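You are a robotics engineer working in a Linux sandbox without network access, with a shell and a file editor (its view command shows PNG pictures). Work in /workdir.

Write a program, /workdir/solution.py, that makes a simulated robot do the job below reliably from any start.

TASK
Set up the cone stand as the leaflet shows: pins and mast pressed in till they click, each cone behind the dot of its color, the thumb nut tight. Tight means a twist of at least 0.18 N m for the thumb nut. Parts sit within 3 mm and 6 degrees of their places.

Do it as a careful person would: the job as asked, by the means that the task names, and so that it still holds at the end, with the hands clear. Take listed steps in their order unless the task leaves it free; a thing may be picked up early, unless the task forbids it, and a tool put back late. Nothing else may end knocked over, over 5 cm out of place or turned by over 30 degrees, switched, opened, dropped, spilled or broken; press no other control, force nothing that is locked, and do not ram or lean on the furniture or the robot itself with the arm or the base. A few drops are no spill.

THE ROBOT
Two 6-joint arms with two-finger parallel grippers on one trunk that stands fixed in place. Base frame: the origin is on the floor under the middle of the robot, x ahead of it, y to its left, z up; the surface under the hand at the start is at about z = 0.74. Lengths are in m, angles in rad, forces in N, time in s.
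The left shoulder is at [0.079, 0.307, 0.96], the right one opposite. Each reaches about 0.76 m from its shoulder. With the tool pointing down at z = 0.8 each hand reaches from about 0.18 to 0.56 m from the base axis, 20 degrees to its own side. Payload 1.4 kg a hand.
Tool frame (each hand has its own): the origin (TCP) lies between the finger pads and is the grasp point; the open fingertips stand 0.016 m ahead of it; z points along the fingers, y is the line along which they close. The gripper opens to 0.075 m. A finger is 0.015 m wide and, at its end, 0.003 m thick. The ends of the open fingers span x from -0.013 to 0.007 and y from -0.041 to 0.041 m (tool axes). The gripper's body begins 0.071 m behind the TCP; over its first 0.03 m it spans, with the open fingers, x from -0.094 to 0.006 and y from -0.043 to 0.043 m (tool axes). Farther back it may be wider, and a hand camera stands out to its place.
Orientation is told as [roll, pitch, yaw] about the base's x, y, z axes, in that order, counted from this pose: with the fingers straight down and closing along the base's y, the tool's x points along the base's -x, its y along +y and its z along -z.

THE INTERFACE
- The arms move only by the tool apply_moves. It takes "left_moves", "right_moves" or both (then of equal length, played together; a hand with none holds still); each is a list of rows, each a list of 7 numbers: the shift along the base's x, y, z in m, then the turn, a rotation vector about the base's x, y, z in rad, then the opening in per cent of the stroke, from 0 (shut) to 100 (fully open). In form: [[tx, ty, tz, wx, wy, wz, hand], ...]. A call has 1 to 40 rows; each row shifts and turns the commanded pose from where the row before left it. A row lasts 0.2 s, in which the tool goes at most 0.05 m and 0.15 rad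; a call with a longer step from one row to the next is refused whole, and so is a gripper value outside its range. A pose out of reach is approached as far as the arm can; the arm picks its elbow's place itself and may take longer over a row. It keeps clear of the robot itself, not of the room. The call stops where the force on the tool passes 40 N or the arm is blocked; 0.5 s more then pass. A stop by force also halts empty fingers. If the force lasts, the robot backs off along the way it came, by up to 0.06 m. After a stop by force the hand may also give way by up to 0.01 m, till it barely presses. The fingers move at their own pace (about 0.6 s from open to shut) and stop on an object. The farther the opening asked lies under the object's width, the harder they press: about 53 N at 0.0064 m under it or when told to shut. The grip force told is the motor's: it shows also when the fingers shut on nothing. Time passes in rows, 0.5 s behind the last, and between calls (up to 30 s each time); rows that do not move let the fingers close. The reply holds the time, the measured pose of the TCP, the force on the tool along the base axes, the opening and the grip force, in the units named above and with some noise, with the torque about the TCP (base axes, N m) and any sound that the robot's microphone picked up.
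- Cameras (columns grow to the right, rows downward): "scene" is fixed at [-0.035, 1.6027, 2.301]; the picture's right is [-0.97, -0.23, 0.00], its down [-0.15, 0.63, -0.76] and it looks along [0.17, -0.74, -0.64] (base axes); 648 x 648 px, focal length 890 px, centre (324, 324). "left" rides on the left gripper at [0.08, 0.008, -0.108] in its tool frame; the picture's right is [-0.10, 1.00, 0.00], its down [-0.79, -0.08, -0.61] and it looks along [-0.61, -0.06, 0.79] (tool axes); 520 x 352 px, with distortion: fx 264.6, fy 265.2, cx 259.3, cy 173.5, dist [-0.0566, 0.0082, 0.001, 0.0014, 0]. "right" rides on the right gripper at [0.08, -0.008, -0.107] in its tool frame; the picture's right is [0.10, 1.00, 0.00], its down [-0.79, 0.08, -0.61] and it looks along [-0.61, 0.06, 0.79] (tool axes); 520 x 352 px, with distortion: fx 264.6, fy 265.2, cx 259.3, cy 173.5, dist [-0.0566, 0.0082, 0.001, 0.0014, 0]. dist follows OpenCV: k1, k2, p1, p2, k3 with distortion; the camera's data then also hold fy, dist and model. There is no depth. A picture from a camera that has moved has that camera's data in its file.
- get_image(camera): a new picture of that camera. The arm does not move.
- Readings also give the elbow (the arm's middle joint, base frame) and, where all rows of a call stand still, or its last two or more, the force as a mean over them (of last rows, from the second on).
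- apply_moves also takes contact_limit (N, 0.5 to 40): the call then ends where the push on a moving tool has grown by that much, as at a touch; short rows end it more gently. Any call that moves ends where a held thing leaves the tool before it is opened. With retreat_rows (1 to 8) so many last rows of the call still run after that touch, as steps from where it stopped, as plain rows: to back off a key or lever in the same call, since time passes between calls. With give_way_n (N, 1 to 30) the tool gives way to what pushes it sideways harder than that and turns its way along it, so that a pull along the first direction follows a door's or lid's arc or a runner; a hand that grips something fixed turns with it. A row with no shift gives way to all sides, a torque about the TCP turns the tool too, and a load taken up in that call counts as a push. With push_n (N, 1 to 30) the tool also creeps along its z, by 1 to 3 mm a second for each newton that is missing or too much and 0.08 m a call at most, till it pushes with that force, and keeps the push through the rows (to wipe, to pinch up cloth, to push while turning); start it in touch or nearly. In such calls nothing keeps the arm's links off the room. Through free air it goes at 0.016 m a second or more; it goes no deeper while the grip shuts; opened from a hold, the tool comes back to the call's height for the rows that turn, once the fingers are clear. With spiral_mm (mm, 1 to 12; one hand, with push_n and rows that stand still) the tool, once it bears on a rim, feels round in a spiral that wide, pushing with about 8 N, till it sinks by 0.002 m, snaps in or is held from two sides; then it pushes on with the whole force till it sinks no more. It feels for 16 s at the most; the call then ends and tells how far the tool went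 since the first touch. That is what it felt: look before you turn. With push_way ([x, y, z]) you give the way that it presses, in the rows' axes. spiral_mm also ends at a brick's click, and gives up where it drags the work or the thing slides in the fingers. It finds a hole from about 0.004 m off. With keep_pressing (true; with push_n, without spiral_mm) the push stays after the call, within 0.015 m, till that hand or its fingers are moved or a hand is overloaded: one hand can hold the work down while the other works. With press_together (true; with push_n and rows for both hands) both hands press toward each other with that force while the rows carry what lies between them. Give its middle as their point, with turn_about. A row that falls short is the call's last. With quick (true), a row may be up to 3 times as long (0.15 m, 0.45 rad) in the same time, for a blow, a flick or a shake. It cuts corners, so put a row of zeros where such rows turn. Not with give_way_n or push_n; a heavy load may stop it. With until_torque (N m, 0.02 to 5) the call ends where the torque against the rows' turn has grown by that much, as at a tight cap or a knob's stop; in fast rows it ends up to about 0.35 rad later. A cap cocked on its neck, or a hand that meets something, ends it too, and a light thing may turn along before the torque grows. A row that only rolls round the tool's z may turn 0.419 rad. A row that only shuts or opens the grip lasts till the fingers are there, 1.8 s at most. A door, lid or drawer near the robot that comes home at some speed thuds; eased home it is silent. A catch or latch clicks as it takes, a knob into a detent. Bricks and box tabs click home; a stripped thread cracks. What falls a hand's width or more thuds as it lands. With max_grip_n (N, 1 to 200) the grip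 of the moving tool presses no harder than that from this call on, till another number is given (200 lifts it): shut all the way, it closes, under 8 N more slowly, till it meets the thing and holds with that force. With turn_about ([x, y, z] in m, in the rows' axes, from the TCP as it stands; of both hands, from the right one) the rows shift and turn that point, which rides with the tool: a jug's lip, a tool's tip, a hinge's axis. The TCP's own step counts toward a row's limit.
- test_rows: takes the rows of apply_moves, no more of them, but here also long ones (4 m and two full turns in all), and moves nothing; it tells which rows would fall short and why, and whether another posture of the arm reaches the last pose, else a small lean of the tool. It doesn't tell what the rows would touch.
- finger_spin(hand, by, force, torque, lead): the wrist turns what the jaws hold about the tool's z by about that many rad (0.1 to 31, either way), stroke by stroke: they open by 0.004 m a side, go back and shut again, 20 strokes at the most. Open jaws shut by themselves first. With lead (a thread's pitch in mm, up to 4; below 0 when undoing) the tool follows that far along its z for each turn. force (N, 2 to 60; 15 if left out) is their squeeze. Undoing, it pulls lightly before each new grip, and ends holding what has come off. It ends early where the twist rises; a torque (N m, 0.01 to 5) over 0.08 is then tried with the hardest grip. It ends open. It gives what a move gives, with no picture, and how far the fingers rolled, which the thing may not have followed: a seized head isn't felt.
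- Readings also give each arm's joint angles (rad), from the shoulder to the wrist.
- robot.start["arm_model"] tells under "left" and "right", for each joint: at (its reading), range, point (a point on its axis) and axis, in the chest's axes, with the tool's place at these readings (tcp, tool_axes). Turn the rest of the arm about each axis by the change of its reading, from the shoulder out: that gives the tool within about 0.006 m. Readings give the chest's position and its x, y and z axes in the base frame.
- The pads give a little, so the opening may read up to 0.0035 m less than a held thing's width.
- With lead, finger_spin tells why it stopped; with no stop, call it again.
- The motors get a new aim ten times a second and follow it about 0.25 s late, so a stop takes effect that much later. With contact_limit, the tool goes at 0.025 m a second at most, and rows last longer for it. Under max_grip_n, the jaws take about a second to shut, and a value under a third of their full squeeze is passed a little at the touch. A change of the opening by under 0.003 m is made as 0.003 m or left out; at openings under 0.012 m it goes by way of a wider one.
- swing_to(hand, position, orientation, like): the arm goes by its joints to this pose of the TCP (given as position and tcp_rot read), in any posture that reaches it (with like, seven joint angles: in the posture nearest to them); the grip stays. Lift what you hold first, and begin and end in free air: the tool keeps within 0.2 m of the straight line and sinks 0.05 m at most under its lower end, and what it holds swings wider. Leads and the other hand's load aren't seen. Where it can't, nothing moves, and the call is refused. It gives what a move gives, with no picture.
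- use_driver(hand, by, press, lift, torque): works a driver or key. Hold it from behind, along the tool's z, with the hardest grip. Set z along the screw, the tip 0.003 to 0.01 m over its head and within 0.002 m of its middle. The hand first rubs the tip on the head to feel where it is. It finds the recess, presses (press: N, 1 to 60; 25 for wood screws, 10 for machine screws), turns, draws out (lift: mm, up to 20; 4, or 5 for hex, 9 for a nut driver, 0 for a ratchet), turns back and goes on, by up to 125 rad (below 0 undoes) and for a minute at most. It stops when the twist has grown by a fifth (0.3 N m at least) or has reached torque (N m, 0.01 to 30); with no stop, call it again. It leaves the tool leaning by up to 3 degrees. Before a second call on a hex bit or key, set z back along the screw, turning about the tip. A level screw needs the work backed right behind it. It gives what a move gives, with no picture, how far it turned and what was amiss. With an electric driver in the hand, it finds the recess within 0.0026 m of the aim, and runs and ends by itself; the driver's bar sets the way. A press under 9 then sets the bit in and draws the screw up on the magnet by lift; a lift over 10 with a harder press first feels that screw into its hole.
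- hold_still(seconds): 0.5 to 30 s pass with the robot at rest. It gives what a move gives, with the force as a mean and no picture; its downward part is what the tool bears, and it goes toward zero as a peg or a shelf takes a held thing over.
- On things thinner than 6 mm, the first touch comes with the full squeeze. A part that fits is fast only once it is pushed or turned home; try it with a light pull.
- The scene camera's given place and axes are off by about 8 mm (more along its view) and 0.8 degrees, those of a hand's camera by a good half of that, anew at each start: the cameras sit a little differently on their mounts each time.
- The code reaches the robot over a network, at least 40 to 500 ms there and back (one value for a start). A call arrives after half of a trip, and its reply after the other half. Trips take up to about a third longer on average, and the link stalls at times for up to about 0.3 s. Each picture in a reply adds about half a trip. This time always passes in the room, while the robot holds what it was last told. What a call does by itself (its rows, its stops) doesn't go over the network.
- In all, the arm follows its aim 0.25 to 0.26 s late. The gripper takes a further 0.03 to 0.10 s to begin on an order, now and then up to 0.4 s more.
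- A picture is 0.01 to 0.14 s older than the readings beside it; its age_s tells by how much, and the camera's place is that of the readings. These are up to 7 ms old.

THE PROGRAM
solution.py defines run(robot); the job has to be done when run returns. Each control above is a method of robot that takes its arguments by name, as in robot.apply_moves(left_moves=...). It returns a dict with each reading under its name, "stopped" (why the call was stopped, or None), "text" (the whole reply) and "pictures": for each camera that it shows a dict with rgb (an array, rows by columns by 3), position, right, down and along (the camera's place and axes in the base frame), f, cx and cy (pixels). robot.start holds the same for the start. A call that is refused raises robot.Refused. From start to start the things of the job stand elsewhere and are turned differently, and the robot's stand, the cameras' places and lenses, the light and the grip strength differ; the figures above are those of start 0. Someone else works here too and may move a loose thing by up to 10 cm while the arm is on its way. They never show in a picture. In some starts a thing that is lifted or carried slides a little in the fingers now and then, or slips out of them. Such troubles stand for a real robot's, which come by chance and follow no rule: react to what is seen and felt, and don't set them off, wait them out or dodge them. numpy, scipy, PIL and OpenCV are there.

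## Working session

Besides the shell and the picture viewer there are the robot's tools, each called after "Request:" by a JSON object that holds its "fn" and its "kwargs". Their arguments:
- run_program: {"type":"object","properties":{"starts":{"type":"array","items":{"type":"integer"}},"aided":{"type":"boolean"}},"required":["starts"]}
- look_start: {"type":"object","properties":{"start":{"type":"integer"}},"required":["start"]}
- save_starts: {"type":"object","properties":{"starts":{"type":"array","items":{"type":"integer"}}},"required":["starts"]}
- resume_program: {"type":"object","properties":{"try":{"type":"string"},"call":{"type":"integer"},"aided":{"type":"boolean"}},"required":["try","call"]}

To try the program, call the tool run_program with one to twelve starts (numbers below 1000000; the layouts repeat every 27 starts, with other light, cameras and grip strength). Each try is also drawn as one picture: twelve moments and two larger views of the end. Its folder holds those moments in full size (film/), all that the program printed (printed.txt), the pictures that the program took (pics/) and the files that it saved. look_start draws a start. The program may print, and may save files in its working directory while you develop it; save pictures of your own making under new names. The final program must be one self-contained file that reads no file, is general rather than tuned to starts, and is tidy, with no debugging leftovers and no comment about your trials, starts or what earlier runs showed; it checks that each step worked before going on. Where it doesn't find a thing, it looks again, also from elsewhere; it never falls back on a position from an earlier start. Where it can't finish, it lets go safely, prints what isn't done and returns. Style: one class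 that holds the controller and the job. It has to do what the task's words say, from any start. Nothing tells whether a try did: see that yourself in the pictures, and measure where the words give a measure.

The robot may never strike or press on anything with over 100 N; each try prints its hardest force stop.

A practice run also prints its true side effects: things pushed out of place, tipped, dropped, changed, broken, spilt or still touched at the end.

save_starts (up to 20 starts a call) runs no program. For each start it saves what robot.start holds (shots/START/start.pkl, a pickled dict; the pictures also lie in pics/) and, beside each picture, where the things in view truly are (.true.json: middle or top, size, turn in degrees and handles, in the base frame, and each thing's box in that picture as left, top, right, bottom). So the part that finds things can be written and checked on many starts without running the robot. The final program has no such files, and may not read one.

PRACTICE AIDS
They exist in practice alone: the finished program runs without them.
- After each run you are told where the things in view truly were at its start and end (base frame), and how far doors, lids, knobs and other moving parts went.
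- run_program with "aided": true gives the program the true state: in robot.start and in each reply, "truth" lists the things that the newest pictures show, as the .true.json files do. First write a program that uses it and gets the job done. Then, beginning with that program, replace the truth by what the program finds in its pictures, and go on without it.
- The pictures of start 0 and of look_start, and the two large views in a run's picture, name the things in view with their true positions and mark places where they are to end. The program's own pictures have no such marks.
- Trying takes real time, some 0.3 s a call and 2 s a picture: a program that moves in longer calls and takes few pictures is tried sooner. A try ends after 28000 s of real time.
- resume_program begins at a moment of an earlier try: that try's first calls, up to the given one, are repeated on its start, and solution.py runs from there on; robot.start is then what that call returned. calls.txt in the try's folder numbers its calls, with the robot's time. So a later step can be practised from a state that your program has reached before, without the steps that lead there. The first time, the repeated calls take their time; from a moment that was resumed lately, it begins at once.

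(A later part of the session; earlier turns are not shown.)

```bash
cd /workdir && cat src/e_see.py
```

```text
    # ---- finding the parts

    def survey(self):
        """Calibrates both arms, maps the ground and finds all parts."""
        for hand in self.hands:
            self.slide(hand, shift(z=1.01 - self.tool(hand)[2, 3]) @ self.tool(hand), 0.03)
        shots = []
        for hand in self.hands:
            self.seek_base(hand)
            shots += self.calibrate(hand, (0.36, 0.42, 0.48), 3)
            for view in HIGH_VIEWS:
                shots.append(self.high_view(hand, *view))
                self.see_base(shots[-1])
        self.study(shots)
        self.find_lost()
        self.places, self.ceiling = self.all_places(), TRAY
        for hand in self.hands[::-1]:
            self.park(self.other(hand))
            self.calibrate(hand, (0.2, 0.25), 3)

    def study(self, shots):
        for shot in shots:
            self.mark_gripper(shot)
        for part in self.lost():
            self.identify(part, shots)
        views = [(shot, self.masked(shot)) for shot in shots]
        trays, self.bare, self.tray = ground_map(ground_colours(views), self.base.frame)
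        self.levels = np.where(self.tray, TRAY, TABLE)
        self.rims = [floor(TABLE - 0.01)] + [rim for tray in trays for rim in rim_blocks(tray)]
        self.clutter = clutter_blocks(self.bare | self.tray, self.base.frame[0, 3] + 0.12)
        known = np.uint8(self.bare | self.tray | (norm(CELLS - self.base.frame[:2, 3]) < 0.16))
        self.field = cv2.erode(cv2.morphologyEx(known, cv2.MORPH_CLOSE, square(7)), square(5)) * (
            1 - cv2.dilate(tint_map(views, self.levels + 6 * MM, 'steel'), square(3)))

    def ground(self, points):
        """The height of what is under some points: the base, a tray or the table."""
        local = (points[..., :2] - self.base.frame[:2, 3]) @ self.base.frame[:2, :2]
        return np.where((abs(local) < BASE_HALF).all(-1), TABLE + BASE_TOP, on_map(self.levels, points))

    def lost(self):
        return [part for part in self.parts if part.frame is None and part.parent is None]

    def find_lost(self):
        """Looks from above for the parts whose places are not known, nearest views first."""
        if not self.lost():
            return
        near, shots = self.lost()[0].last, []

        def distance(hand, view):
            x, y, yaw, lean = view
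            ahead = 0.35 * math.tan((lean + 19) * DEG) - 0.1
            return math.hypot(x + ahead * math.cos(yaw * DEG) - near[0],
                              y + ahead * math.sin(yaw * DEG) + hand.side * near[1])

        for hand, view in sorted(itertools.product(self.hands, HIGH_VIEWS + MORE_VIEWS),
                                 key=lambda pair: distance(*pair))[:16]:
            self.park(self.other(hand))
            shots.append(self.high_view(hand, *view))
            if len(shots) % 2 == 0:
                for part in self.lost():
                    last = part.last
                    self.identify(part, shots[-6:])
                    dropped = part.frame is not None and part.moves and (part.fallen or part is self.bar and not part.parent)
                    if dropped and not self.inspect(part):
                        self.field[norm(CELLS - part.middle[:2]) < 0.04] = 0
                        part.frame, part.last = None, last
                if not self.lost():
                    return
        raise RuntimeError(f'the {self.lost()[0].kind} is not found')

    def identify(self, part, shots):
        """Searches some shots for a lost part: on the whole table and, once it was handled, in the seats for it."""
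        views, places, best, last = [(shot, self.masked(shot)) for shot in shots], [], (0.5, None, None), part.last
        if part.moves:
            places = [place for place in self.free_places(part.kind) if place.colour == part.colour] + self.rack_places(part)
        for place in places + [new_place(part.kind, None, frame) for frame in self.likely_frames(part, views)]:
            sure = best[0] > 0.75 and not lies(best[2])
            if not sure and (place.parent is None or place.parent.frame is not None):
                part.parent, part.frame = place.parent, place_frame(place)
                fit = self.fit_resting(part, shots, 0.012 if place.parent is None else 0.002)
                if fit is not None and (share := fit.share - 0.15 * (place.parent is not None)) > best[0]:
                    best = share, place, fit.frame
        part.parent, part.frame, part.last = None, None, last
        _, place, frame = best
        if place is not None and place.parent is None:
            self.put(part, frame)
        elif place is not None:
            self.lodge(part, place, place.free)
            part.place = None if place.parent is self.rack else place

    def likely_frames(self, part, views):
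        """Where the views suggest that a part stands or, once it was handled, has fallen over."""
        searches = []
        if part.kind in SECTIONS:
            searches.append((SECTIONS[part.kind], 1, [np.eye(4)] + [ON_EDGE] * (part is self.bar and part.moves > 0)))
        if part.kind in FALLEN and self.places and (part.colour or len(views) > 4):
            searches.append((FALLEN_SECTIONS[part.kind], 1 if part.colour else self.field,
                             [spin(yaw) @ FALLEN[part.kind] for yaw in (0, math.pi)]))
        return [frame @ posture for (tint, *section), allowed, postures in searches
                for frame in likely_places(views, self.ground(CELLS), allowed, part.colour or tint, section)
                for posture in postures]

    def close_shots(self, part):
        """Pictures from three sides, each with as much of a part in view as can be."""
        options, shots = [], []
        for hand in self.hands:
            other = self.other(hand)
            rest = self.joints_for(other, rest_pose(other.side))
            for tool in self.view_poses(hand, part.middle, (0.2, 0.26, 0.33), (-5, 8, 20, 32, 44), range(-75, 76, 25), [rest]):
                shot = self.foresee(hand, tool, rest)
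                options.append(Record(hand=hand, tool=tool, way=unit(place_of(shot.camera) - part.middle),
                                      worth=sight_of(shot, self.masked(shot, part), OUTLINES[part.kind], part.frame)))
        for option in sorted(options, key=lambda option: -option.worth):
            hand = option.hand
            if len(shots) < 3 and hand.load is None and all(
                    norm(unit(place_of(shot.camera) - part.middle) - option.way) > 0.45 for shot in shots):
                self.park(self.other(hand))
                if self.route(hand, hand.q, self.joints(hand, option.tool)) is not None:
                    self.travel(hand, option.tool)
                    shots.append(self.look(hand))
        return shots

    def inspect(self, part):
        """Finds out from close by just how a dropped part lies, and tells whether it is there."""
        shots = self.close_shots(part)
        if not shots:
            return True
        fit = self.fit_dropped(part, shots)
        self.put(part, fit.frame)
        return np.mean(fit.shares) > 0.45

    def fit_dropped(self, part, shots):
        """Fits a part that may rest on something and lie either way round; the bar may lie flat or on either edge."""
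        views, outline = [(shot, self.masked(shot, part)) for shot in shots], OUTLINES[part.kind]
        bar, flip, pivot = part is self.bar, part.rolled(math.pi), pose(part.middle)
        across = unit(np.cross(part.frame[:3, 1 if bar else 2], UP))
        slants = [pivot @ pose(rotation=turn(angle * DEG * across)) @ inverse(pivot)
                  for angle in (range(-4, 5, 2) if bar else range(-24, 25, 3))]
        lyings = [part.roll + DEG * np.add(edge, (-24, -12, 0, 12, 24)) for edge in (0, 90, -90)] if bar else [[0], [math.pi]]
        fits = []
        for angles in lyings:
            frames = [slant @ part.frame @ part.rolled(angle) for slant in slants for angle in angles]
            start = best_shift(views, frames, outline, grid(2.5 * MM, 0.01, 0.01, 0.015))
            lever = transport(inverse(start) @ pivot)
            fits.append(self.fit_against_stand(part, start, lever @ spread(*[0.004] * 3, *[0.06] * 3) @ lever.T, shots, outline))
        fit = max(fits, key=lambda fit: sum(sight.hits - 0.6 * sight.count for sight in fit.sights) if bar else np.mean(fit.shares))
        self.note('  inspect', part.kind, [(np.round(fit.shares, 2).tolist(), round(sum(sight.hits - 0.6 * sight.count for sight in fit.sights))) for fit in fits])
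        if part.kind in RACK_SEATS and evidence(fit.sights, flip, np.eye(4)) > evidence(fit.sights, np.eye(4), flip):
            fit.frame = fit.frame @ flip
        return fit

    def rack_places(self, part):
        """The rack's empty seats for a part."""
        taken = [place_of(other.seat) for other in self.parts if other.kind == part.kind and other.parent is self.rack]
        return [new_place(part.kind, self.rack, seat, SUNK[part.kind, 'rack'], 0, 8, 1, 1.0)
                for seat in RACK_SEATS.get(part.kind, ())
                if self.rack.frame is not None and all(norm(place_of(seat) - other) > 0.02 for other in taken)]

    def fit_resting(self, part, shots, reach):
        """Fits a part that is not held in its three best shots; None if none shows enough of it."""
        outline = outline_of(part)
        views = [(shot, self.masked(shot, part)) for shot in shots]
        sights = [sight_of(*view, outline, part.frame) for view in views]
        views = [views[k] for k in np.argsort(sights)[-3:] if sights[k] > max(12, 0.3 * max(sights))]
        if not views:
            return None
        tilt = 0.15 if part.parent is None and part.kind in ('holder', 'bar', 'nut') else 0.015
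        starts = [part.frame @ part.rolled(roll) for roll in ((0, -0.4, 0.4) if part is self.bar and not part.parent else (0,))]
        offsets = grid(max(0.7 * MM, reach / 10), reach, reach, 0)
        doubt = spread(*np.minimum((0.005, 0.005, 0.003), 0.7 * reach), tilt, tilt, 0.06 if part.parent is None else 0.002)
        if lies(part.frame):    # one end may rest on something, which only several shots can tell
            lever = transport(inverse(part.frame) @ pose(part.middle))
            doubt = lever @ (doubt + spread(0, 0, 0.005, 0.1, 0.1, 0) * (len(views) > 1)) @ lever.T
        return max((fuse([match(view, outline, start, offsets, doubt) for view in views]) for start in starts),
                   key=lambda fit: fit.share)

    def relocate(self, part, shot, reach):
        """Refits a part near where it was, and tells whether it is there; None if it is hidden.

        A slim part shows its distance badly, so what it stands in is fitted first.
        """
        if part.parent is self.rack and part.kind in RACK_SEATS:
            stand = self.block if part is self.mast else self.rack
            fit = self.fit_resting(stand, [shot], reach)
            self.note(fit.share if fit else 0)
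            if fit is not None and fit.share > 0.5:
                self.put(self.rack, fit.frame @ inverse(stand.frame) @ self.rack.frame)
                reach = 0.0015
        fit = self.fit_resting(part, [shot], reach)
        if fit is None:
            return None
        if fit.share > 0.45 and not part.place:
            self.put(part, fit.frame)
        return bool(fit.share > 0.45)

    def check_surroundings(self, shot):
        """Raises if a loose part that should show in a shot has been moved."""
        moved = []
        for part in self.parts:
            if part.kind not in SECTIONS or part.frame is None or part.parent or part.hand:
                continue
            if not 0.03 < carry(inverse(shot.camera), place_of(part.frame))[2] < 0.35:
                continue
            _, pixels, normals, _ = trace(shot, part.frame, outline_of(part))
            pixels = pixels - 5 * normals
            seen = in_view(shot, pixels, self.masked(shot, part))
            if seen.sum() > 25 and seen.mean() > 0.4:
                tinted = sample(tint_mask(shot, part.colour or SECTIONS[part.kind][0]), pixels)[seen].mean()
                if tinted < 0.35 and self.relocate(part, shot, 0.012) is False:
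                    moved.append(part)
        for part in moved:
            self.forget(part)
        if moved:
            raise RuntimeError(f'the {moved[0].kind} has been moved')

    # ---- measuring a held part

    def fixtures(self, kinds):
        """The parts of some kinds that are home and not covered by a cone."""
        cones = [part.frame[:2, 3] for part in self.parts if part.kind == 'cone' and part.done]
        return [part for part in self.parts if part.done and part.kind in kinds
                and all(norm(cone - part.frame[:2, 3]) > 0.01 for cone in cones)]

    def landmarks(self, shot, subject, lever):
        """Sights of the base and of the other parts fixed to it; lever(frame) gives their levers."""
        sights = [sighting(shot, self.masked(shot), base_outline, self.base.frame, lever(self.base.frame))]
        for part in [self.socket] + self.fixtures(('pin', 'mast', 'bar')):
            if part is not subject:
                sights.append(sighting(shot, self.masked(shot, part), outline_of(part), part.frame, lever(part.frame)))
        return [sight for sight in sights if sight_of(shot, sight.hidden, sight.outline, sight.frame) > 1]

    def fit_against_stand(self, part, frame, doubt, shots, outline):
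        """Fits a part along with the stand in some shots, whose cameras are each a little off.

        The unknowns are six-vectors: the part's move, then each shot's tool's error.  A held part
        shares the error of the last shot, which is its own hand's.
        """
        count, tools = len(shots), [self.tool(shot.hand, shot.q) for shot in shots]

        def lever(index, at, by):
            return np.kron(np.eye(count + 1)[index], transport(inverse(at) @ by))

        own = lever(0, frame, frame)
        whole = own + lever(count, frame, tools[-1]) if part.hand else own
        sights, marks = [], []
        for k, (shot, tool) in enumerate(zip(shots, tools), 1):
            hidden = shot.hidden if shot.hand is part.hand else self.masked(shot, part)
            sights.append(sighting(shot, hidden, outline, frame, whole - lever(k, frame, tool)))
            marks += self.landmarks(shot, part, lambda at: -lever(k, at, tool))
        step, after = adjust(sights + marks, block_diag(doubt, *[TOOL_DOUBT] * count))
        return Record(frame=frame @ nudge(whole @ step), step=step[:6], doubt=after[:6, :6], sights=sights, marks=marks,
                      shares=[sight.share for sight in sights if sight.count > 12] or [0.0])

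    def fit_held(self, part, shots, outline):
        """Fits a held part where it was held, and also seeks it as having slid or turned in the fingers."""
        tool, lever, slim = self.tool(part.hand), transport(inverse(part.hold)), part.kind in RACK_SEATS
        roll, pitch = (0.01, 0.03) if slim else (0.04, 0.05)
        loose = lever @ spread(0.002, 0.001, 0.003, roll, pitch, roll) @ lever.T
        start = tool @ part.hold
        fit = self.fit_against_stand(part, start, loose if part.doubt is None else part.doubt + 0.1 * loose, shots, outline)
        if slim or min(fit.shares) < 0.8:
            holds = [part.hold] + [hold for hold in part.holds if norm(gap(hold, part.hold)[3:]) > 6 * DEG]
            frames = [tool @ about_y(angle * DEG) @ hold for hold in holds for angle in range(-24, 25, 2)]
            axis = fit.frame[:3, 2]
            offsets = np.array([aside * np.cross(tool[:3, 1], axis) + along * axis for aside in range(-6, 7)
                                for along in np.arange(-45 if slim else -18, 18.1, 1.5)]) * MM
            views = [(shot, shot.hidden if shot.hand is part.hand else self.masked(shot, part)) for shot in shots]
            slid = best_shift(views, frames, outline, offsets)
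            wide = self.fit_against_stand(part, slid, loose, shots, outline)
            self.note('   wide', np.round(fit.shares, 2).tolist(), np.round(wide.shares, 2).tolist(), gap(fit.frame, wide.frame) * ((1000,) * 3 + (57,) * 3))
            margin = 0.04 if slim and gap(fit.frame, wide.frame)[2] < -8 * MM else 0.1
            if np.mean(wide.shares) > np.mean(fit.shares) + margin:
                fit, start = wide, slid
        if max(fit.shares) > 0.6:
            part.hold = inverse(tool) @ start @ nudge(fit.step)
            part.doubt = 2 * fit.doubt if len(shots) > 1 else part.doubt
        return fit

    def measure(self, part, place=None, lookouts=(), most=1):
        """Measures a held part against its place, with its own camera and from the nearest lookouts."""
        hand, witness, shots, sunk = part.hand, self.other(part.hand), [], -1
        for lookout in sorted(lookouts, key=lambda tool: norm(gap(self.tool(witness), tool)))[:most]:
            if norm(gap(self.tool(witness), lookout)[:3]) > 0.02:
                self.travel(witness, lookout)
            shots.append(self.look(witness))
        self.check_hold(hand)
        shots.append(self.look(hand))
        if place is not None and place.parent is not None:
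            for shot in shots:
                self.see_base(shot)
            for shot in shots:
                self.mark_gripper(shot)
            if part.kind in RACK_SEATS:
                sunk = place.entry - self.height(part, place)
        part.frame = self.tool(hand) @ part.grip
        fit = self.fit_held(part, shots, outline_of(part, sunk))
        count, hits = sum(mark.count for mark in fit.marks), sum(mark.hits for mark in fit.marks)
        self.note('measure', part.kind, np.round(fit.shares, 2).tolist(), f'marks {hits}/{count}', 'grip', gap(part.frame, fit.frame) * ((1000,) * 3 + (57,) * 3))
        if place is not None and place.parent is not None and count > 60 and hits < 0.4 * count:
            raise RuntimeError('the stand does not show where it was')
        if max(fit.shares) < 0.4:
            raise RuntimeError(f'the {part.kind} does not show in the fingers')
        part.frame, part.grip = fit.frame, inverse(self.tool(hand)) @ fit.frame

    def shows_back(self, bar):
        """Whether the hand that holds the bar sees its pocket and not its eyelets."""
        shot, top, scores = self.look(bar.hand), self.tool(bar.hand) @ bar.grip, []
        view, offsets = (shot, shot.hidden), grid(MM, 0, 0.02, 0.002) @ top[:3, :3].T
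        for frame, outline in ((top, OUTLINES['bar']), (top @ bar.rolled(math.pi), back_outline)):
            fit = fit_outline(view, outline, best_shift([view], [frame], outline, offsets),
                              spread(MM, 3 * MM, 2 * MM, 0.03, 0.02, 0.02))
            scores.append(fit.hits - 0.6 * fit.count)
        self.note('  sides', scores)
        return scores[1] > scores[0] + 15

    def see_offered(self, hand, frame, reach):
        """The pose of the bar that the other hand holds out, within some reach of a guess."""
        shot = self.look(hand)
        shot.other = hand, hand.q, hand.opening    # the other hand is behind the bar and hides none of it
        self.mark_gripper(shot)
        view, angles = (shot, shot.hidden), (-2.5 * reach, 0, 2.5 * reach)
        frames = [frame @ about_x(pitch) @ spin(yaw) for pitch in angles for yaw in angles]
        start = best_shift([view], frames, OUTLINES['bar'], grid(reach / 8, reach, reach, reach))
        fit = fit_outline(view, OUTLINES['bar'], start, spread(*[reach / 4] * 3, *[2 * reach] * 3))
        self.note(f'  offered {fit.hits}/{fit.count}', gap(frame, fit.frame) * ((1000,) * 3 + (57,) * 3))
        if fit.share < 0.55:
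            raise RuntimeError('the bar does not show in the other hand')
        return fit.frame

    def lookouts(self, part, place, seated):
        """Poses for the other hand from which its camera sees a held part, its place and the base; and their worth."""
        if not place.lookouts:
            return [], math.inf
        hand, witness = part.hand, self.other(part.hand)
        meeting = carry(place_frame(place), UP * place.entry)
        target = meeting - UP * min(0.08, 0.45 * max(0.0, meeting[2] - TABLE - 0.09))
        hover = self.joints_for(hand, shift(z=place.entry + 3 * MM) @ seated)
        arm = [hover] + [q for tool in (shift(z=place.entry + 0.035) @ seated, seated, seated @ shift(z=-0.05))
                         if (q := self.joints(hand, tool)) is not None]
        blocks = self.part_blocks([self.base, self.socket, place.parent, self.mast])
        balls, options = self.balls(hand, hover, load=part is self.bar), []
        for tool in self.view_poses(witness, target, (0.19, 0.23, 0.27, 0.32, 0.38), (5, 17, 28, 38, 46),
                                    range(-90, 91, 10), arm):
            eye = place_of(tool @ witness.mount)
            ray = np.c_[np.linspace(target, eye, 36)[2:29], np.zeros(27)]
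            if min(clearance(ray, blocks), apart(ray, balls)) > 0.004:
                way, shot = unit(eye - meeting), self.foresee(witness, tool, hover)
                base, held = (in_view(shot, trace(shot, *subject)[1]) for subject in (
                    (self.base.frame, base_outline), (self.tool(hand, hover) @ part.grip, OUTLINES[part.kind])))
                shown = 0.2 * (base.mean() + held.mean()) + 0.4 * min(1.0, held.sum() / 25)
                options.append(Record(tool=tool, way=way, cost=norm(eye - meeting) + 0.3 * way[2] - shown))
        own = [carry(self.tool(hand, hover), place_of(hand.mount)) - meeting] * (place.lookouts == 1)

        def worth(chosen):
            ways = [math.atan2(way[1], way[0]) for way in own + [option.way for option in chosen]]
            crossing = abs(math.sin(ways[0] - ways[1])) if len(ways) == 2 else 0.0
            return min(0.8, crossing) - sum(option.cost for option in chosen)

        while True:
            best = max(itertools.combinations(options, min(place.lookouts, len(options))), key=worth)
            barred = [option.way for option in best
                      if self.route(witness, witness.q, self.joints(witness, option.tool)) is None]
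            if not barred:
                return [option.tool for option in best], worth(best)
            options = [option for option in options if norm(option.way - barred[0]) > 0.1]
```

```bash
cd /workdir && cat src/c_parts.py
```

```text
# ------------------------------------------------------------------------------------ parts
# A part's frame lies in the middle of its underside, with z up; the bar runs along its y.

# The stacked convex pieces of each kind: half x, half y, lower and upper radius, low, high (mm).
SHAPES = {'pin': [(0, 0, 4, 4, 0, 12), (0, 0, 6, 6, 12, 79), (0, 0, 6, 4, 79, 82)],
          'mast': [(6, 6, 0, 0, 0, 169), (0, 0, 2.8, 2.8, 169, 190)],
          'holder': [(0, 0, 26.5, 26.5, 0, 3.7), (0, 0, 21.2, 17.6, 3.7, 30)],
          'cone': [(0, 0, 27.3, 20.4, 9, 75), (0, 0, 14.3, 14.3, 75, 86)],
          'bar': [(11, 122, 0, 0, 0, 16)],
          'nut': [(0, 0, 11.8, 11.8, 0, 15)],
          'rack': [(15, 115, 0, 0, 0, 16)],
          'block': [(20, 20, 0, 0, 0, 30)],
          'base': [(66, 146, 0, 0, 0, 21)],
          'socket': [(15, 15, 0, 0, 0, 24)]}
# Circles on a kind's top: y, radius (mm) and shade.
RINGS = {'pin': [(0, 4, -1)], 'holder': [(0, 6.7, 1)], 'cone': [(0, 11.9, 1)], 'nut': [(0, 3.5, 1), (0, 11.85, 0)],
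         'bar': [(y, 5, -1) for y in (-108, -36, 36, 108)] + [(0, 3.3, 1)],
         'rack': [(y, 4.4, 1) for y in (-90, -30, 30, 90)]}
SHADES = {'holder': 1, 'nut': 1}
SUNK = {('pin', 'rack'): 11.9, ('pin', 'base'): 11.9, ('mast', 'rack'): 30, ('mast', 'base'): 24}
RACK_SEATS = {'pin': [shift(0, y, 0.004) for y in (0.09, 0.03, -0.03, -0.09)], 'mast': [shift(0.08, 0.03)]}


def piece_corners(half_x, half_y, lower, upper, low, high):
    count = 32 if lower else 4
    angles = (np.arange(count) + 0.5) * 2 * math.pi / count
    out = np.c_[np.cos(angles), np.sin(angles)]
    return np.vstack([np.c_[np.sign(out) * (half_x, half_y) + radius * out, np.full(count, z)]
                      for radius, z in ((lower, low), (upper, high))]) * MM


def creases(piece, eye, spacing):
    """The edges between two faces of a box that both show well from an eye."""
    middle, half = piece.mean(0), np.ptp(piece, axis=0) / 2
    corner, beyond = middle + np.sign(eye - middle) * half, abs(eye - middle) - half
    rows = []
    for along, one, two in ((0, 1, 2), (1, 0, 2), (2, 0, 1)):
        if min(beyond[one] * half[two], beyond[two] * half[one]) > 0.75 * spacing * norm(corner - eye):
            end = corner - 2 * (corner - middle) * np.eye(3)[along]
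            rows.append(line(corner, end, int(norm(np.cross(end - corner, unit(corner + end - 2 * eye))) / spacing)))
    return rows


def silhouette(kind):
    """The outline of a kind as seen from an eye: its rings, and its pieces' rims and creases."""
    pieces = [piece_corners(*piece) for piece in SHAPES[kind]]
    if kind == 'nut':    # it is wider between its chamfers
        pieces = [np.vstack(pieces + [piece_corners(0, 0, 12.6, 12.6, 1.2, 13.8)])]
    top = SHAPES[kind][-1][-1] * MM

    def outline(eye):
        ahead = unit(UP * top / 2 - eye)
        across = unit(np.cross(ahead, (0.123, 0.456, 0.789)))
        spacing = norm(UP * top / 2 - eye) / 130

        def flat(points):
            return (points - eye) @ np.c_[np.cross(ahead, across), across] / np.maximum(
                (points - eye) @ ahead, 1e-3)[:, None]

        rims = [piece[cv2.convexHull(np.float32(100 * flat(piece)), returnPoints=False)[:, 0]]
                for piece in pieces]
        rings = [(np.array([0, y * MM, top]), radius * MM, shade) for y, radius, shade in RINGS.get(kind, ())
                 if eye[2] - top > 0.15 * norm(eye)]
        rows = [arc(centre, radius, int(5 * radius / spacing) + 1, shade) for centre, radius, shade in rings]
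        rows += [row for piece in pieces if len(piece) == 8 for row in creases(piece, eye, spacing)]
        for rim in rims:
            edges = np.roll(rim, -1, 0) - rim
            lengths = norm(np.cross(edges, unit(rim - eye)))
            ends = np.cumsum(lengths)
            at = np.arange(spacing / 2, ends[-1], spacing)
            index = np.searchsorted(ends, at)
            points = rim[index] + edges[index] * (1 - (ends[index] - at) / lengths[index])[:, None]
            free = np.minimum(ends[index] - at, at - ends[index] + lengths[index]) > (
                0.5 * spacing * (len(rim) < 9))
            for centre, radius, _ in rings:
                free &= norm(points - centre) > 1.05 * radius
            for other in rims:
                if other is not rim:
                    walls = unit(np.cross(other - eye, np.roll(other, -1, 0) - eye))
                    free &= ((points - eye) @ walls.T).max(1) > 0.4 * spacing
            rows.append(np.c_[points, unit(edges[index]), np.full(len(at), SHADES.get(kind, 0))][free])
        return np.vstack(rows)

    return outline


def filling(kind):
    """Balls (x, y, z, radius) that fill a kind."""
    balls = []
    for half_x, half_y, radius, _, low, high in SHAPES[kind]:
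        size = min(half_x + radius, (high - low) / 2, 12)
        inner = piece_corners(max(half_x - size, 0), 0, max(radius - size, 1e-3), 0, 0, 0)[:32:4] / MM
        balls += [(x, y + along, z, size) for x, y, _ in np.unique(inner.round(1) + 0.0, axis=0)
                  for along in np.linspace(-1, 1, 1 + half_y // 10) * max(half_y - size, 0)
                  for z in np.linspace(low + size, high - size, max(1, int((high - low) / size / 1.5)))]
    return np.array(balls) * MM


OUTLINES = {kind: silhouette(kind) for kind in SHAPES}
HULLS = {kind: np.vstack([piece_corners(*piece) for piece in SHAPES[kind]]) for kind in SHAPES}
BALLS = {kind: filling(kind) for kind in SHAPES}


def back_outline(eye):
    """The bar's outline with the pocket and the holes in its underside."""
    holes = [arc(np.array([0, y * MM, 0]), 2.6 * MM, 8, 1) for y in (-108, -36, 36, 108)]
    marks = np.vstack([frame_lines(0 * UP, 6.2 * MM, 6.2 * MM, (6, 6), 1), *holes])
    return np.vstack([OUTLINES['bar'](eye), marks * (-1, 1, 1, -1, 1, 1, 1)])


class Part:
    """A thing of the job.  It lies loose, sits in a parent or is held by a hand."""

    def __init__(self, kind, colour=None, parent=None, seat=None):
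        self.kind, self.colour, self.done = kind, colour, False
        self.frame, self.last = None, (0.4, 0.0, TABLE)    # no frame: it is lost
        self.parent, self.seat = parent, seat              # seat: its pose in the parent's frame
        self.place, self.moves, self.refits = None, 0, 0   # place: the one that it has gone into
        self.hand, self.grip = None, None                  # grip: its pose in the tool's frame
        self.hold, self.doubt = None, None                 # the grip without the arm's error, its covariance
        self.holds, self.origin = [], None                 # the first grip, squared and not; the tool's pose then

    @property
    def middle(self):
        return carry(self.frame, UP * MIDDLES.get(self.kind, 0) * MM)

    @property
    def fallen(self):
        """Whether it is a pin, the mast or a cone that has fallen over."""
        return self.kind in FALLEN and lies(self.frame)

    @property
    def overturned(self):
        """Whether it is the bar, lying on its edge."""
        return self.kind == 'bar' and lies(self.frame)

    @property
    def roll(self):
        """The turn about its own y that would bring it upright."""
        return math.atan2(self.frame[2, 0], self.frame[2, 2])

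    @property
    def stance(self):
        """The frame, in its own, that it is taken by; for an overturned bar, that of an upright one in its stead."""
        return self.rolled(math.copysign(90 * DEG, self.roll)) @ shift(z=3 * MM) if self.overturned else np.eye(4)

    @property
    def wide(self):
        """How far the fingers open for it; less for a fallen rod, which may lie close to something."""
        return GRIPS[self.kind].wide - 0.012 * (self.fallen and self.kind in RACK_SEATS)

    def rolled(self, angle):
        """A turn about its own y through its middle: it rolls the bar over, and swaps a fallen part's ends."""
        middle = shift(z=MIDDLES.get(self.kind, 0) * MM)
        return middle @ about_y(angle) @ inverse(middle)


def outline_of(part, sunk=None):
    """A part's outline without what is sunk in its parent."""
    sunk = SUNK.get((part.kind, part.parent and part.parent.kind), -1) * MM if sunk is None else sunk
    return lambda eye: (lambda rows: rows[rows[:, 2] >= sunk])(OUTLINES[part.kind](eye))


def balls_at(frame, balls):
    return np.c_[carry(frame, balls[:, :3]), balls[:, 3]]


def blocks_of(part):
    if lies(part.frame):
        return [block(shift(x, y), 0, 0, radius, z - radius, z + radius)
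                for x, y, z, radius in balls_at(part.frame, BALLS[part.kind])]
    blocks = []
    for half_x, half_y, radius, _, low, high in np.array(SHAPES[part.kind]) * MM:
        middle = part.frame @ shift(z=(low + high) / 2)
        rise = (high - low) / 2 + abs(middle[2, :2]) @ (half_x + radius, half_y + radius)
        blocks.append(block(middle, half_x, half_y, radius, middle[2, 3] - rise, middle[2, 3] + rise))
    return blocks


# ---------------------------------------------------------------------------------- finding

# Against the base's cream: log of red and of blue over green, tolerance, least and most green.
TINTS = {'dark': (-0.04, 0.12, 0.2, 0.0, 0.42), 'wood': (0.27, -0.12, 0.18, 0.1, 0.62),
         'teal': (-0.75, 0.1, 0.35, 0.2, 1.2), 'yellow': (0.24, -1.15, 0.55, 0.2, 1.0),
         'green': (-0.67, -0.44, 0.33, 0.15, 0.9), 'red': (1.15, 0.1, 0.6, 0.05, 0.6),
         'blue': (-0.58, 0.6, 0.33, 0.1, 0.7), 'steel': (-0.03, 0.095, 0.055, 0.42, 3.0)}
# For each kind: its tint, and the height, half x, half y and radius of its middle section (mm).
SECTIONS = {'holder': ('dark', 14, 0, 0, 20), 'nut': ('dark', 11, 0, 0, 11), 'cone': (None, 35, 0, 0, 22),
            'bar': ('teal', 15, 9, 120, 0), 'rack': ('wood', 16, 13, 113, 0)}
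# The same for the kinds that can fall over, as they lie along y; how far up them that middle is; and their poses then.
FALLEN_SECTIONS = {'cone': (None, 24, 20, 30, 3), 'pin': ('steel', 6, 4, 38, 0), 'mast': ('steel', 6, 4, 82, 0)}
MIDDLES = {'cone': 42, 'pin': 45.5, 'mast': 84.5, 'bar': 8}
FALLEN = {kind: shift(z=FALLEN_SECTIONS[kind][1] * MM) @ about_x(-tilt * DEG) @ shift(z=-MIDDLES[kind] * MM)
          for kind, tilt in (('cone', 95.5), ('pin', 90), ('mast', 90))}
# The bar on its edge, and tipped from there so far that it falls upright.
ON_EDGE, TIPPED = (shift(z=height * MM) @ about_y(angle * DEG) @ shift(z=-MIDDLES['bar'] * MM)
                   for height, angle in ((11, 90), (16, 38)))
TRAY_HALF, CELL = 0.13, 0.004
CELLS = np.stack(np.meshgrid(np.arange(0.1, 0.86, CELL), np.arange(-0.76, 0.76, CELL), indexing='ij'), -1)


def square(size):
    return np.ones((size, size), np.uint8)


def tint_mask(shot, tint):
    red, blue, tolerance, least, most = TINTS[tint]
    r, g, b = np.moveaxis((shot.smooth + 1) / shot.hand.cream, 2, 0)
    near = np.hypot(np.log(r / g) - red, np.log(b / g) - blue) < tolerance
    return np.float32(near & (g > least) & (g < most))


def best_patches(layer, half_x, half_y, radius, yaws, count):
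    """Level poses, best first, where a map of the cells shows a rounded rectangle."""
    def outside(points, yaw):
        return norm(np.maximum(abs(points @ spin(yaw)[:2, :2]) - (half_x, half_y), 0)) - radius

    size, scores = int((math.hypot(half_x, half_y) + radius) / CELL) + 6, []
    for yaw in yaws:
        out = outside(np.moveaxis(np.mgrid[-size:size + 1, -size:size + 1], 0, 2) * CELL, yaw)
        inside, around = out <= 0, (out > 2 * CELL) & (out < 5 * CELL)
        scores.append(cv2.filter2D(np.float32(layer), -1, inside / inside.sum() - 0.6 * around / around.sum()))
    best, frames = np.max(scores, 0), []
    while len(frames) < count and best.max() > 0.25:
        i, j = np.unravel_index(best.argmax(), best.shape)
        frames.append(shift(*CELLS[i, j]) @ spin(yaws[np.argmax([s[i, j] for s in scores])]))
        best[outside(CELLS - CELLS[i, j], heading(frames[-1])) < (half_x + radius) / 2] = 0
    return frames


def tint_map(views, heights, tint):
    """For each cell, the share of the views that show a tint at its height."""
    points, votes, sights = np.dstack([CELLS, heights]), 0, 0
    for shot, hidden in views:
        pixels = project(shot, points)
        weight = in_view(shot, pixels, hidden) / norm(points - place_of(shot.camera)) ** 2
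        votes, sights = votes + weight * sample(tint_mask(shot, tint), pixels), sights + weight
    return np.float32(votes / (sights + 0.3))


def likely_places(views, ground, allowed, tint, section):
    """Poses on a map of the ground's heights, best first, where the views agree on a patch of a tint and size."""
    height, half_x, half_y, radius = np.array(section) * MM
    layer = tint_map(views, ground + height, tint) * allowed
    yaws = np.arange(-90, 90, 4 if half_y else 180) * DEG
    frames = best_patches(layer, half_x, half_y, radius, yaws, 1 if tint == 'steel' else 4)
    return [shift(z=on_map(ground, place_of(frame))) @ frame for frame in frames]


def sight_of(shot, hidden, outline, frame):
    """How well an outline at a pose shows in a shot: its visible points times their share."""
    if carry(inverse(shot.camera), place_of(frame))[2] < 0.02:
        return 0.0
    seen = in_view(shot, trace(shot, frame, outline)[1], hidden)
    return seen.sum() * seen.mean()


def match(view, outline, frame, offsets, doubt):
    """Fits an outline in a view, starting at the best of the shifted poses."""
    start = best_shift([view], [frame], outline, offsets)
    return fit_outline(view, outline, start, doubt, (5, 4, 3, 2, 2))


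def evidence(sights, own, rival):
    """How well fitted outlines lie on edges after one move, counting only where they would not after a rival one."""
    total = 0.0
    for sight in sights:
        _, pixels, normals, shades = trace(sight.shot, sight.frame @ own, sight.outline)
        distinct = norm(pixels[:, None] - trace(sight.shot, sight.frame @ rival, sight.outline)[1]).min(1) > 2
        offsets, contrast = find_edges(sight.shot, pixels, normals, shades, 2)
        total += (((contrast > 0.06) & (abs(offsets) < 1.2)) - 0.4) @ (distinct & in_view(sight.shot, pixels, sight.hidden))
    return total


def fuse(fits):
    """One pose from fits in several shots, whose cameras are each a little off."""
    fits = sorted(fits, key=lambda fit: -fit.share)
    best, information, pull = fits[0], 0, 0
    for fit in fits:
        if fit.share >= 0.7 * best.share and norm(gap(best.frame, fit.frame)[:3]) < 0.02:
            lever = transport(inverse(fit.frame) @ fit.shot.camera)
            weight = np.linalg.inv(4 * fit.doubt + lever @ spread(*[0.002] * 3, *[0.01] * 3) @ lever.T)
            information, pull = information + weight, pull + weight @ gap(best.frame, fit.frame)
    return Record(frame=best.frame @ nudge(np.linalg.solve(information, pull)),
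                  share=np.mean([fit.share for fit in fits[:2]]))


def ground_colours(views):
    """The ground's brightness and warmth in each cell, as logarithms."""
    points = np.dstack([CELLS, np.full(CELLS.shape[:2], TRAY)])
    layers = []
    for shot, hidden in views:
        pixels = project(shot, points)
        red, green, blue = np.moveaxis(np.log((sample(shot.smooth, pixels) + 1) / shot.hand.cream), 2, 0)
        layers.append(np.ma.array([green, red - blue], mask=[~in_view(shot, pixels, hidden)] * 2))
    middle = np.ma.median(np.ma.stack(layers), 0)
    nearest = tuple(distance_transform_edt(np.ma.getmaskarray(middle[0]), return_indices=True)[1])
    return np.dstack([cv2.medianBlur(np.float32(layer.data[nearest]), 5) for layer in middle])


def ground_map(colours, base):
    """The trays' poses and, for each cell, whether it is bare table and whether it is in a tray."""
    around = carry(base, frame_lines(0 * UP, 0.095, 0.16, (20, 10))[:, :3])
    light, warmth = np.moveaxis(colours - np.median(on_map(colours, around), 0), 2, 0)
    trays = best_patches(warmth < -0.18, TRAY_HALF, TRAY_HALF, 0, np.arange(-30, 31) * DEG, 2)
    points = np.dstack([CELLS, np.zeros(CELLS.shape[:2])])
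    out = np.min([np.ones(light.shape)] + [abs(carry(inverse(tray), points)[..., :2]).max(-1) - TRAY_HALF
                                           for tray in trays], 0)
    alike, steps = np.exp(-(light / 0.4) ** 2 - (warmth / 0.1) ** 2), []
    for slope in np.linspace(-0.2, 0.2, 41):
        depth = CELLS[..., 0] + slope * CELLS[..., 1]
        for edge in np.arange(0.13, base[0, 3] - 0.04, CELL):
            band = (abs(depth - edge) < 4 * CELL) & (abs(CELLS[..., 1]) < 0.5) & (out > 0.01)
            steps.append(((alike[band] - 0.4) @ np.sign(depth[band] - edge), slope, edge))
    _, slope, edge = max(steps)
    bare = (abs(warmth) < 0.075) & (CELLS[..., 0] + slope * CELLS[..., 1] > edge) & (out > 0.008)
    return trays, bare, out < 0


def rim_blocks(tray):
    return [block(tray @ spin(k * math.pi / 2) @ shift(TRAY_HALF + 2 * MM), 2 * MM, TRAY_HALF, 0, TABLE, RIM)
            for k in range(4)]


def on_map(layer, points):
    index = np.clip(np.round((points[..., :2] - CELLS[0, 0]) / CELL), 0, np.array(layer.shape[:2]) - 1).astype(int)
    return layer[index[..., 0], index[..., 1]]


def clutter_blocks(known, behind):
    """Blocks along the rims of whatever hides the ground behind a line, such as the leaflet."""
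    inner = cv2.erode(cv2.morphologyEx(np.uint8(~known), cv2.MORPH_OPEN, square(9)), square(7))
    rim = (inner > cv2.erode(inner, square(13))) & (CELLS[..., 0] > behind)
    return [block(shift(x, y), 0, 0, 0.02, TABLE, TABLE + 0.17) for x, y in CELLS[::6, ::6][rim[::6, ::6]]
            if math.hypot(x - 0.06, abs(y) - 0.3) < 0.8]


# ----------------------------------------------------------------------------------- grasps

def grip_spec(height, ahead, width, wide, lift, force, weight, leans, azimuths=range(0, 360, 15), turns=None):
    """How a kind is held.

    The pads' middle lies at a height on it and ahead of the TCP; the fingers open wide, close to
    its width and lift it (all in mm).  The first of the leans is the best.  The hand may face along
    the azimuths in its frame, and it fits its place at the turns (all in degrees).
    """
    return Record(height=height * MM, ahead=ahead * MM, width=width * MM, wide=wide * MM, lift=lift * MM,
                  force=force, weight=weight, leans=leans, azimuths=azimuths, turns=turns or azimuths)


GRIPS = {'pin': grip_spec(62, 0, 11.5, 38, 24, 60, 0.1, (25, 18, 32, 38, 44, 50)),
         'holder': grip_spec(27, 0, 39, 54, 25, 30, 0.15, (12, 3, 20, 28, 35, 41, 46)),
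         'cone': grip_spec(66, 0, 45, 66, 25, 20, 0.3, (15, 5, 23, 30, 36, 42, 48)),
         'mast': grip_spec(140, 0, 11.5, 38, 44, 60, 0.55, (18, 10, 25, 31, 37, 43, 49), range(0, 360, 90)),
         'bar': grip_spec(12, 9, 22, 36, 30, 40, 0.3, (15, 5, 23, 30, 35, 40, 44), (90, 270), (0, 180)),
         'nut': grip_spec(11.5, 9, 25, 42, 30, 28, 0.05, (20, 12, 26, 32, 38, 44)),
         'socket': grip_spec(17, 4, 30, 56, 0, 50, 0.0, (20, 10, 28, 35, 41, 47), (0,))}
# Further grips, good only for fetching a part from where it is hard to reach: the lean (degrees), and how
# far past the part's middle the pads lie (mm).
BACKWARD = [(lean, 0) for lean in (-10, -18, -26, -34)]
FETCHING = {'holder': BACKWARD + [(50, 0), (54, 0), (50, -5), (54, -5), (46, -9), (50, -9), (54, -9)],
            'cone': BACKWARD + [(54, 0), (54, -9), (62, -9)],
            'bar': [(-8, 0), *itertools.product((-8, 5, 20, 35), (-90, -45, 45, 90))], 'nut': BACKWARD + [(48, 0)]}
# Leans against a fallen part's own axis: those that it can be stood up with, and those good only for fetching it.
RIGHTING, LEVEL = (56, 50, 62, 68, -44, -50, -56), (75, 90, 105, 120, 135, -65, -80, -95, -110, -125)
HOVER = 0.012
# Where a part is tried, one after the other, against where it should fit: x, y and yaw on a widening spiral.
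PECKS = [np.array([0.6 * MM * k ** 0.5 * math.cos(2.4 * k), 0.6 * MM * k ** 0.5 * math.sin(2.4 * k),
                   2.5 * DEG * math.sin(1.1 * k)]) for k in (0, 0, *range(19))]


def plain_grip(part, lean, past=0):
    """A part's pose in the frame of a tool that holds it with a lean (degrees), past its middle (mm)."""
    spec = GRIPS[part.kind]
    return inverse(part.stance @ spin(spec.azimuths[0] * DEG) @ hand_pose((past * MM, 0, spec.height), 0, lean * DEG)
                   @ shift(z=-spec.ahead))


def between_pads(part, grip):
    """A part's pose in the tool's frame after the closing pads have squared and centred it."""
    height, grip = shift(z=GRIPS[part.kind].height), grip @ part.stance
    point, up = carry(grip, place_of(height)) * (1, 0, 1), unit(grip[:3, 2] * (1, 0, 1))
    across = unit(np.cross(up, grip[:3, 0]))
    if SHAPES[part.kind][0][0]:
        across = max((0, 1, 0), (0, -1, 0), np.cross(up, (0, 1, 0)), np.cross(up, (0, -1, 0)), key=across.dot)
    return pose(point, np.c_[np.cross(across, up), across, up]) @ inverse(part.stance @ height)


def new_place(kind, parent, seat, entry=0, free=0, deep=0, lookouts=0, slack=3, colour=None):
    """Where a part goes: a seat in its parent's frame, or in the robot's for no parent.

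    Counted from its seat up, the part first meets its counterpart at entry, stops sliding freely at
    free, and is safely in below deep.  The other hand watches from so many lookouts while it is
    lined up to within the slack (all in mm).
    """
    return Record(kind=kind, parent=parent, seat=seat, entry=entry * MM, free=free * MM, deep=deep * MM,
                  lookouts=lookouts, slack=slack * MM, colour=colour)


def place_frame(place):
    return place.seat if place.parent is None else place.parent.frame @ place.seat
```

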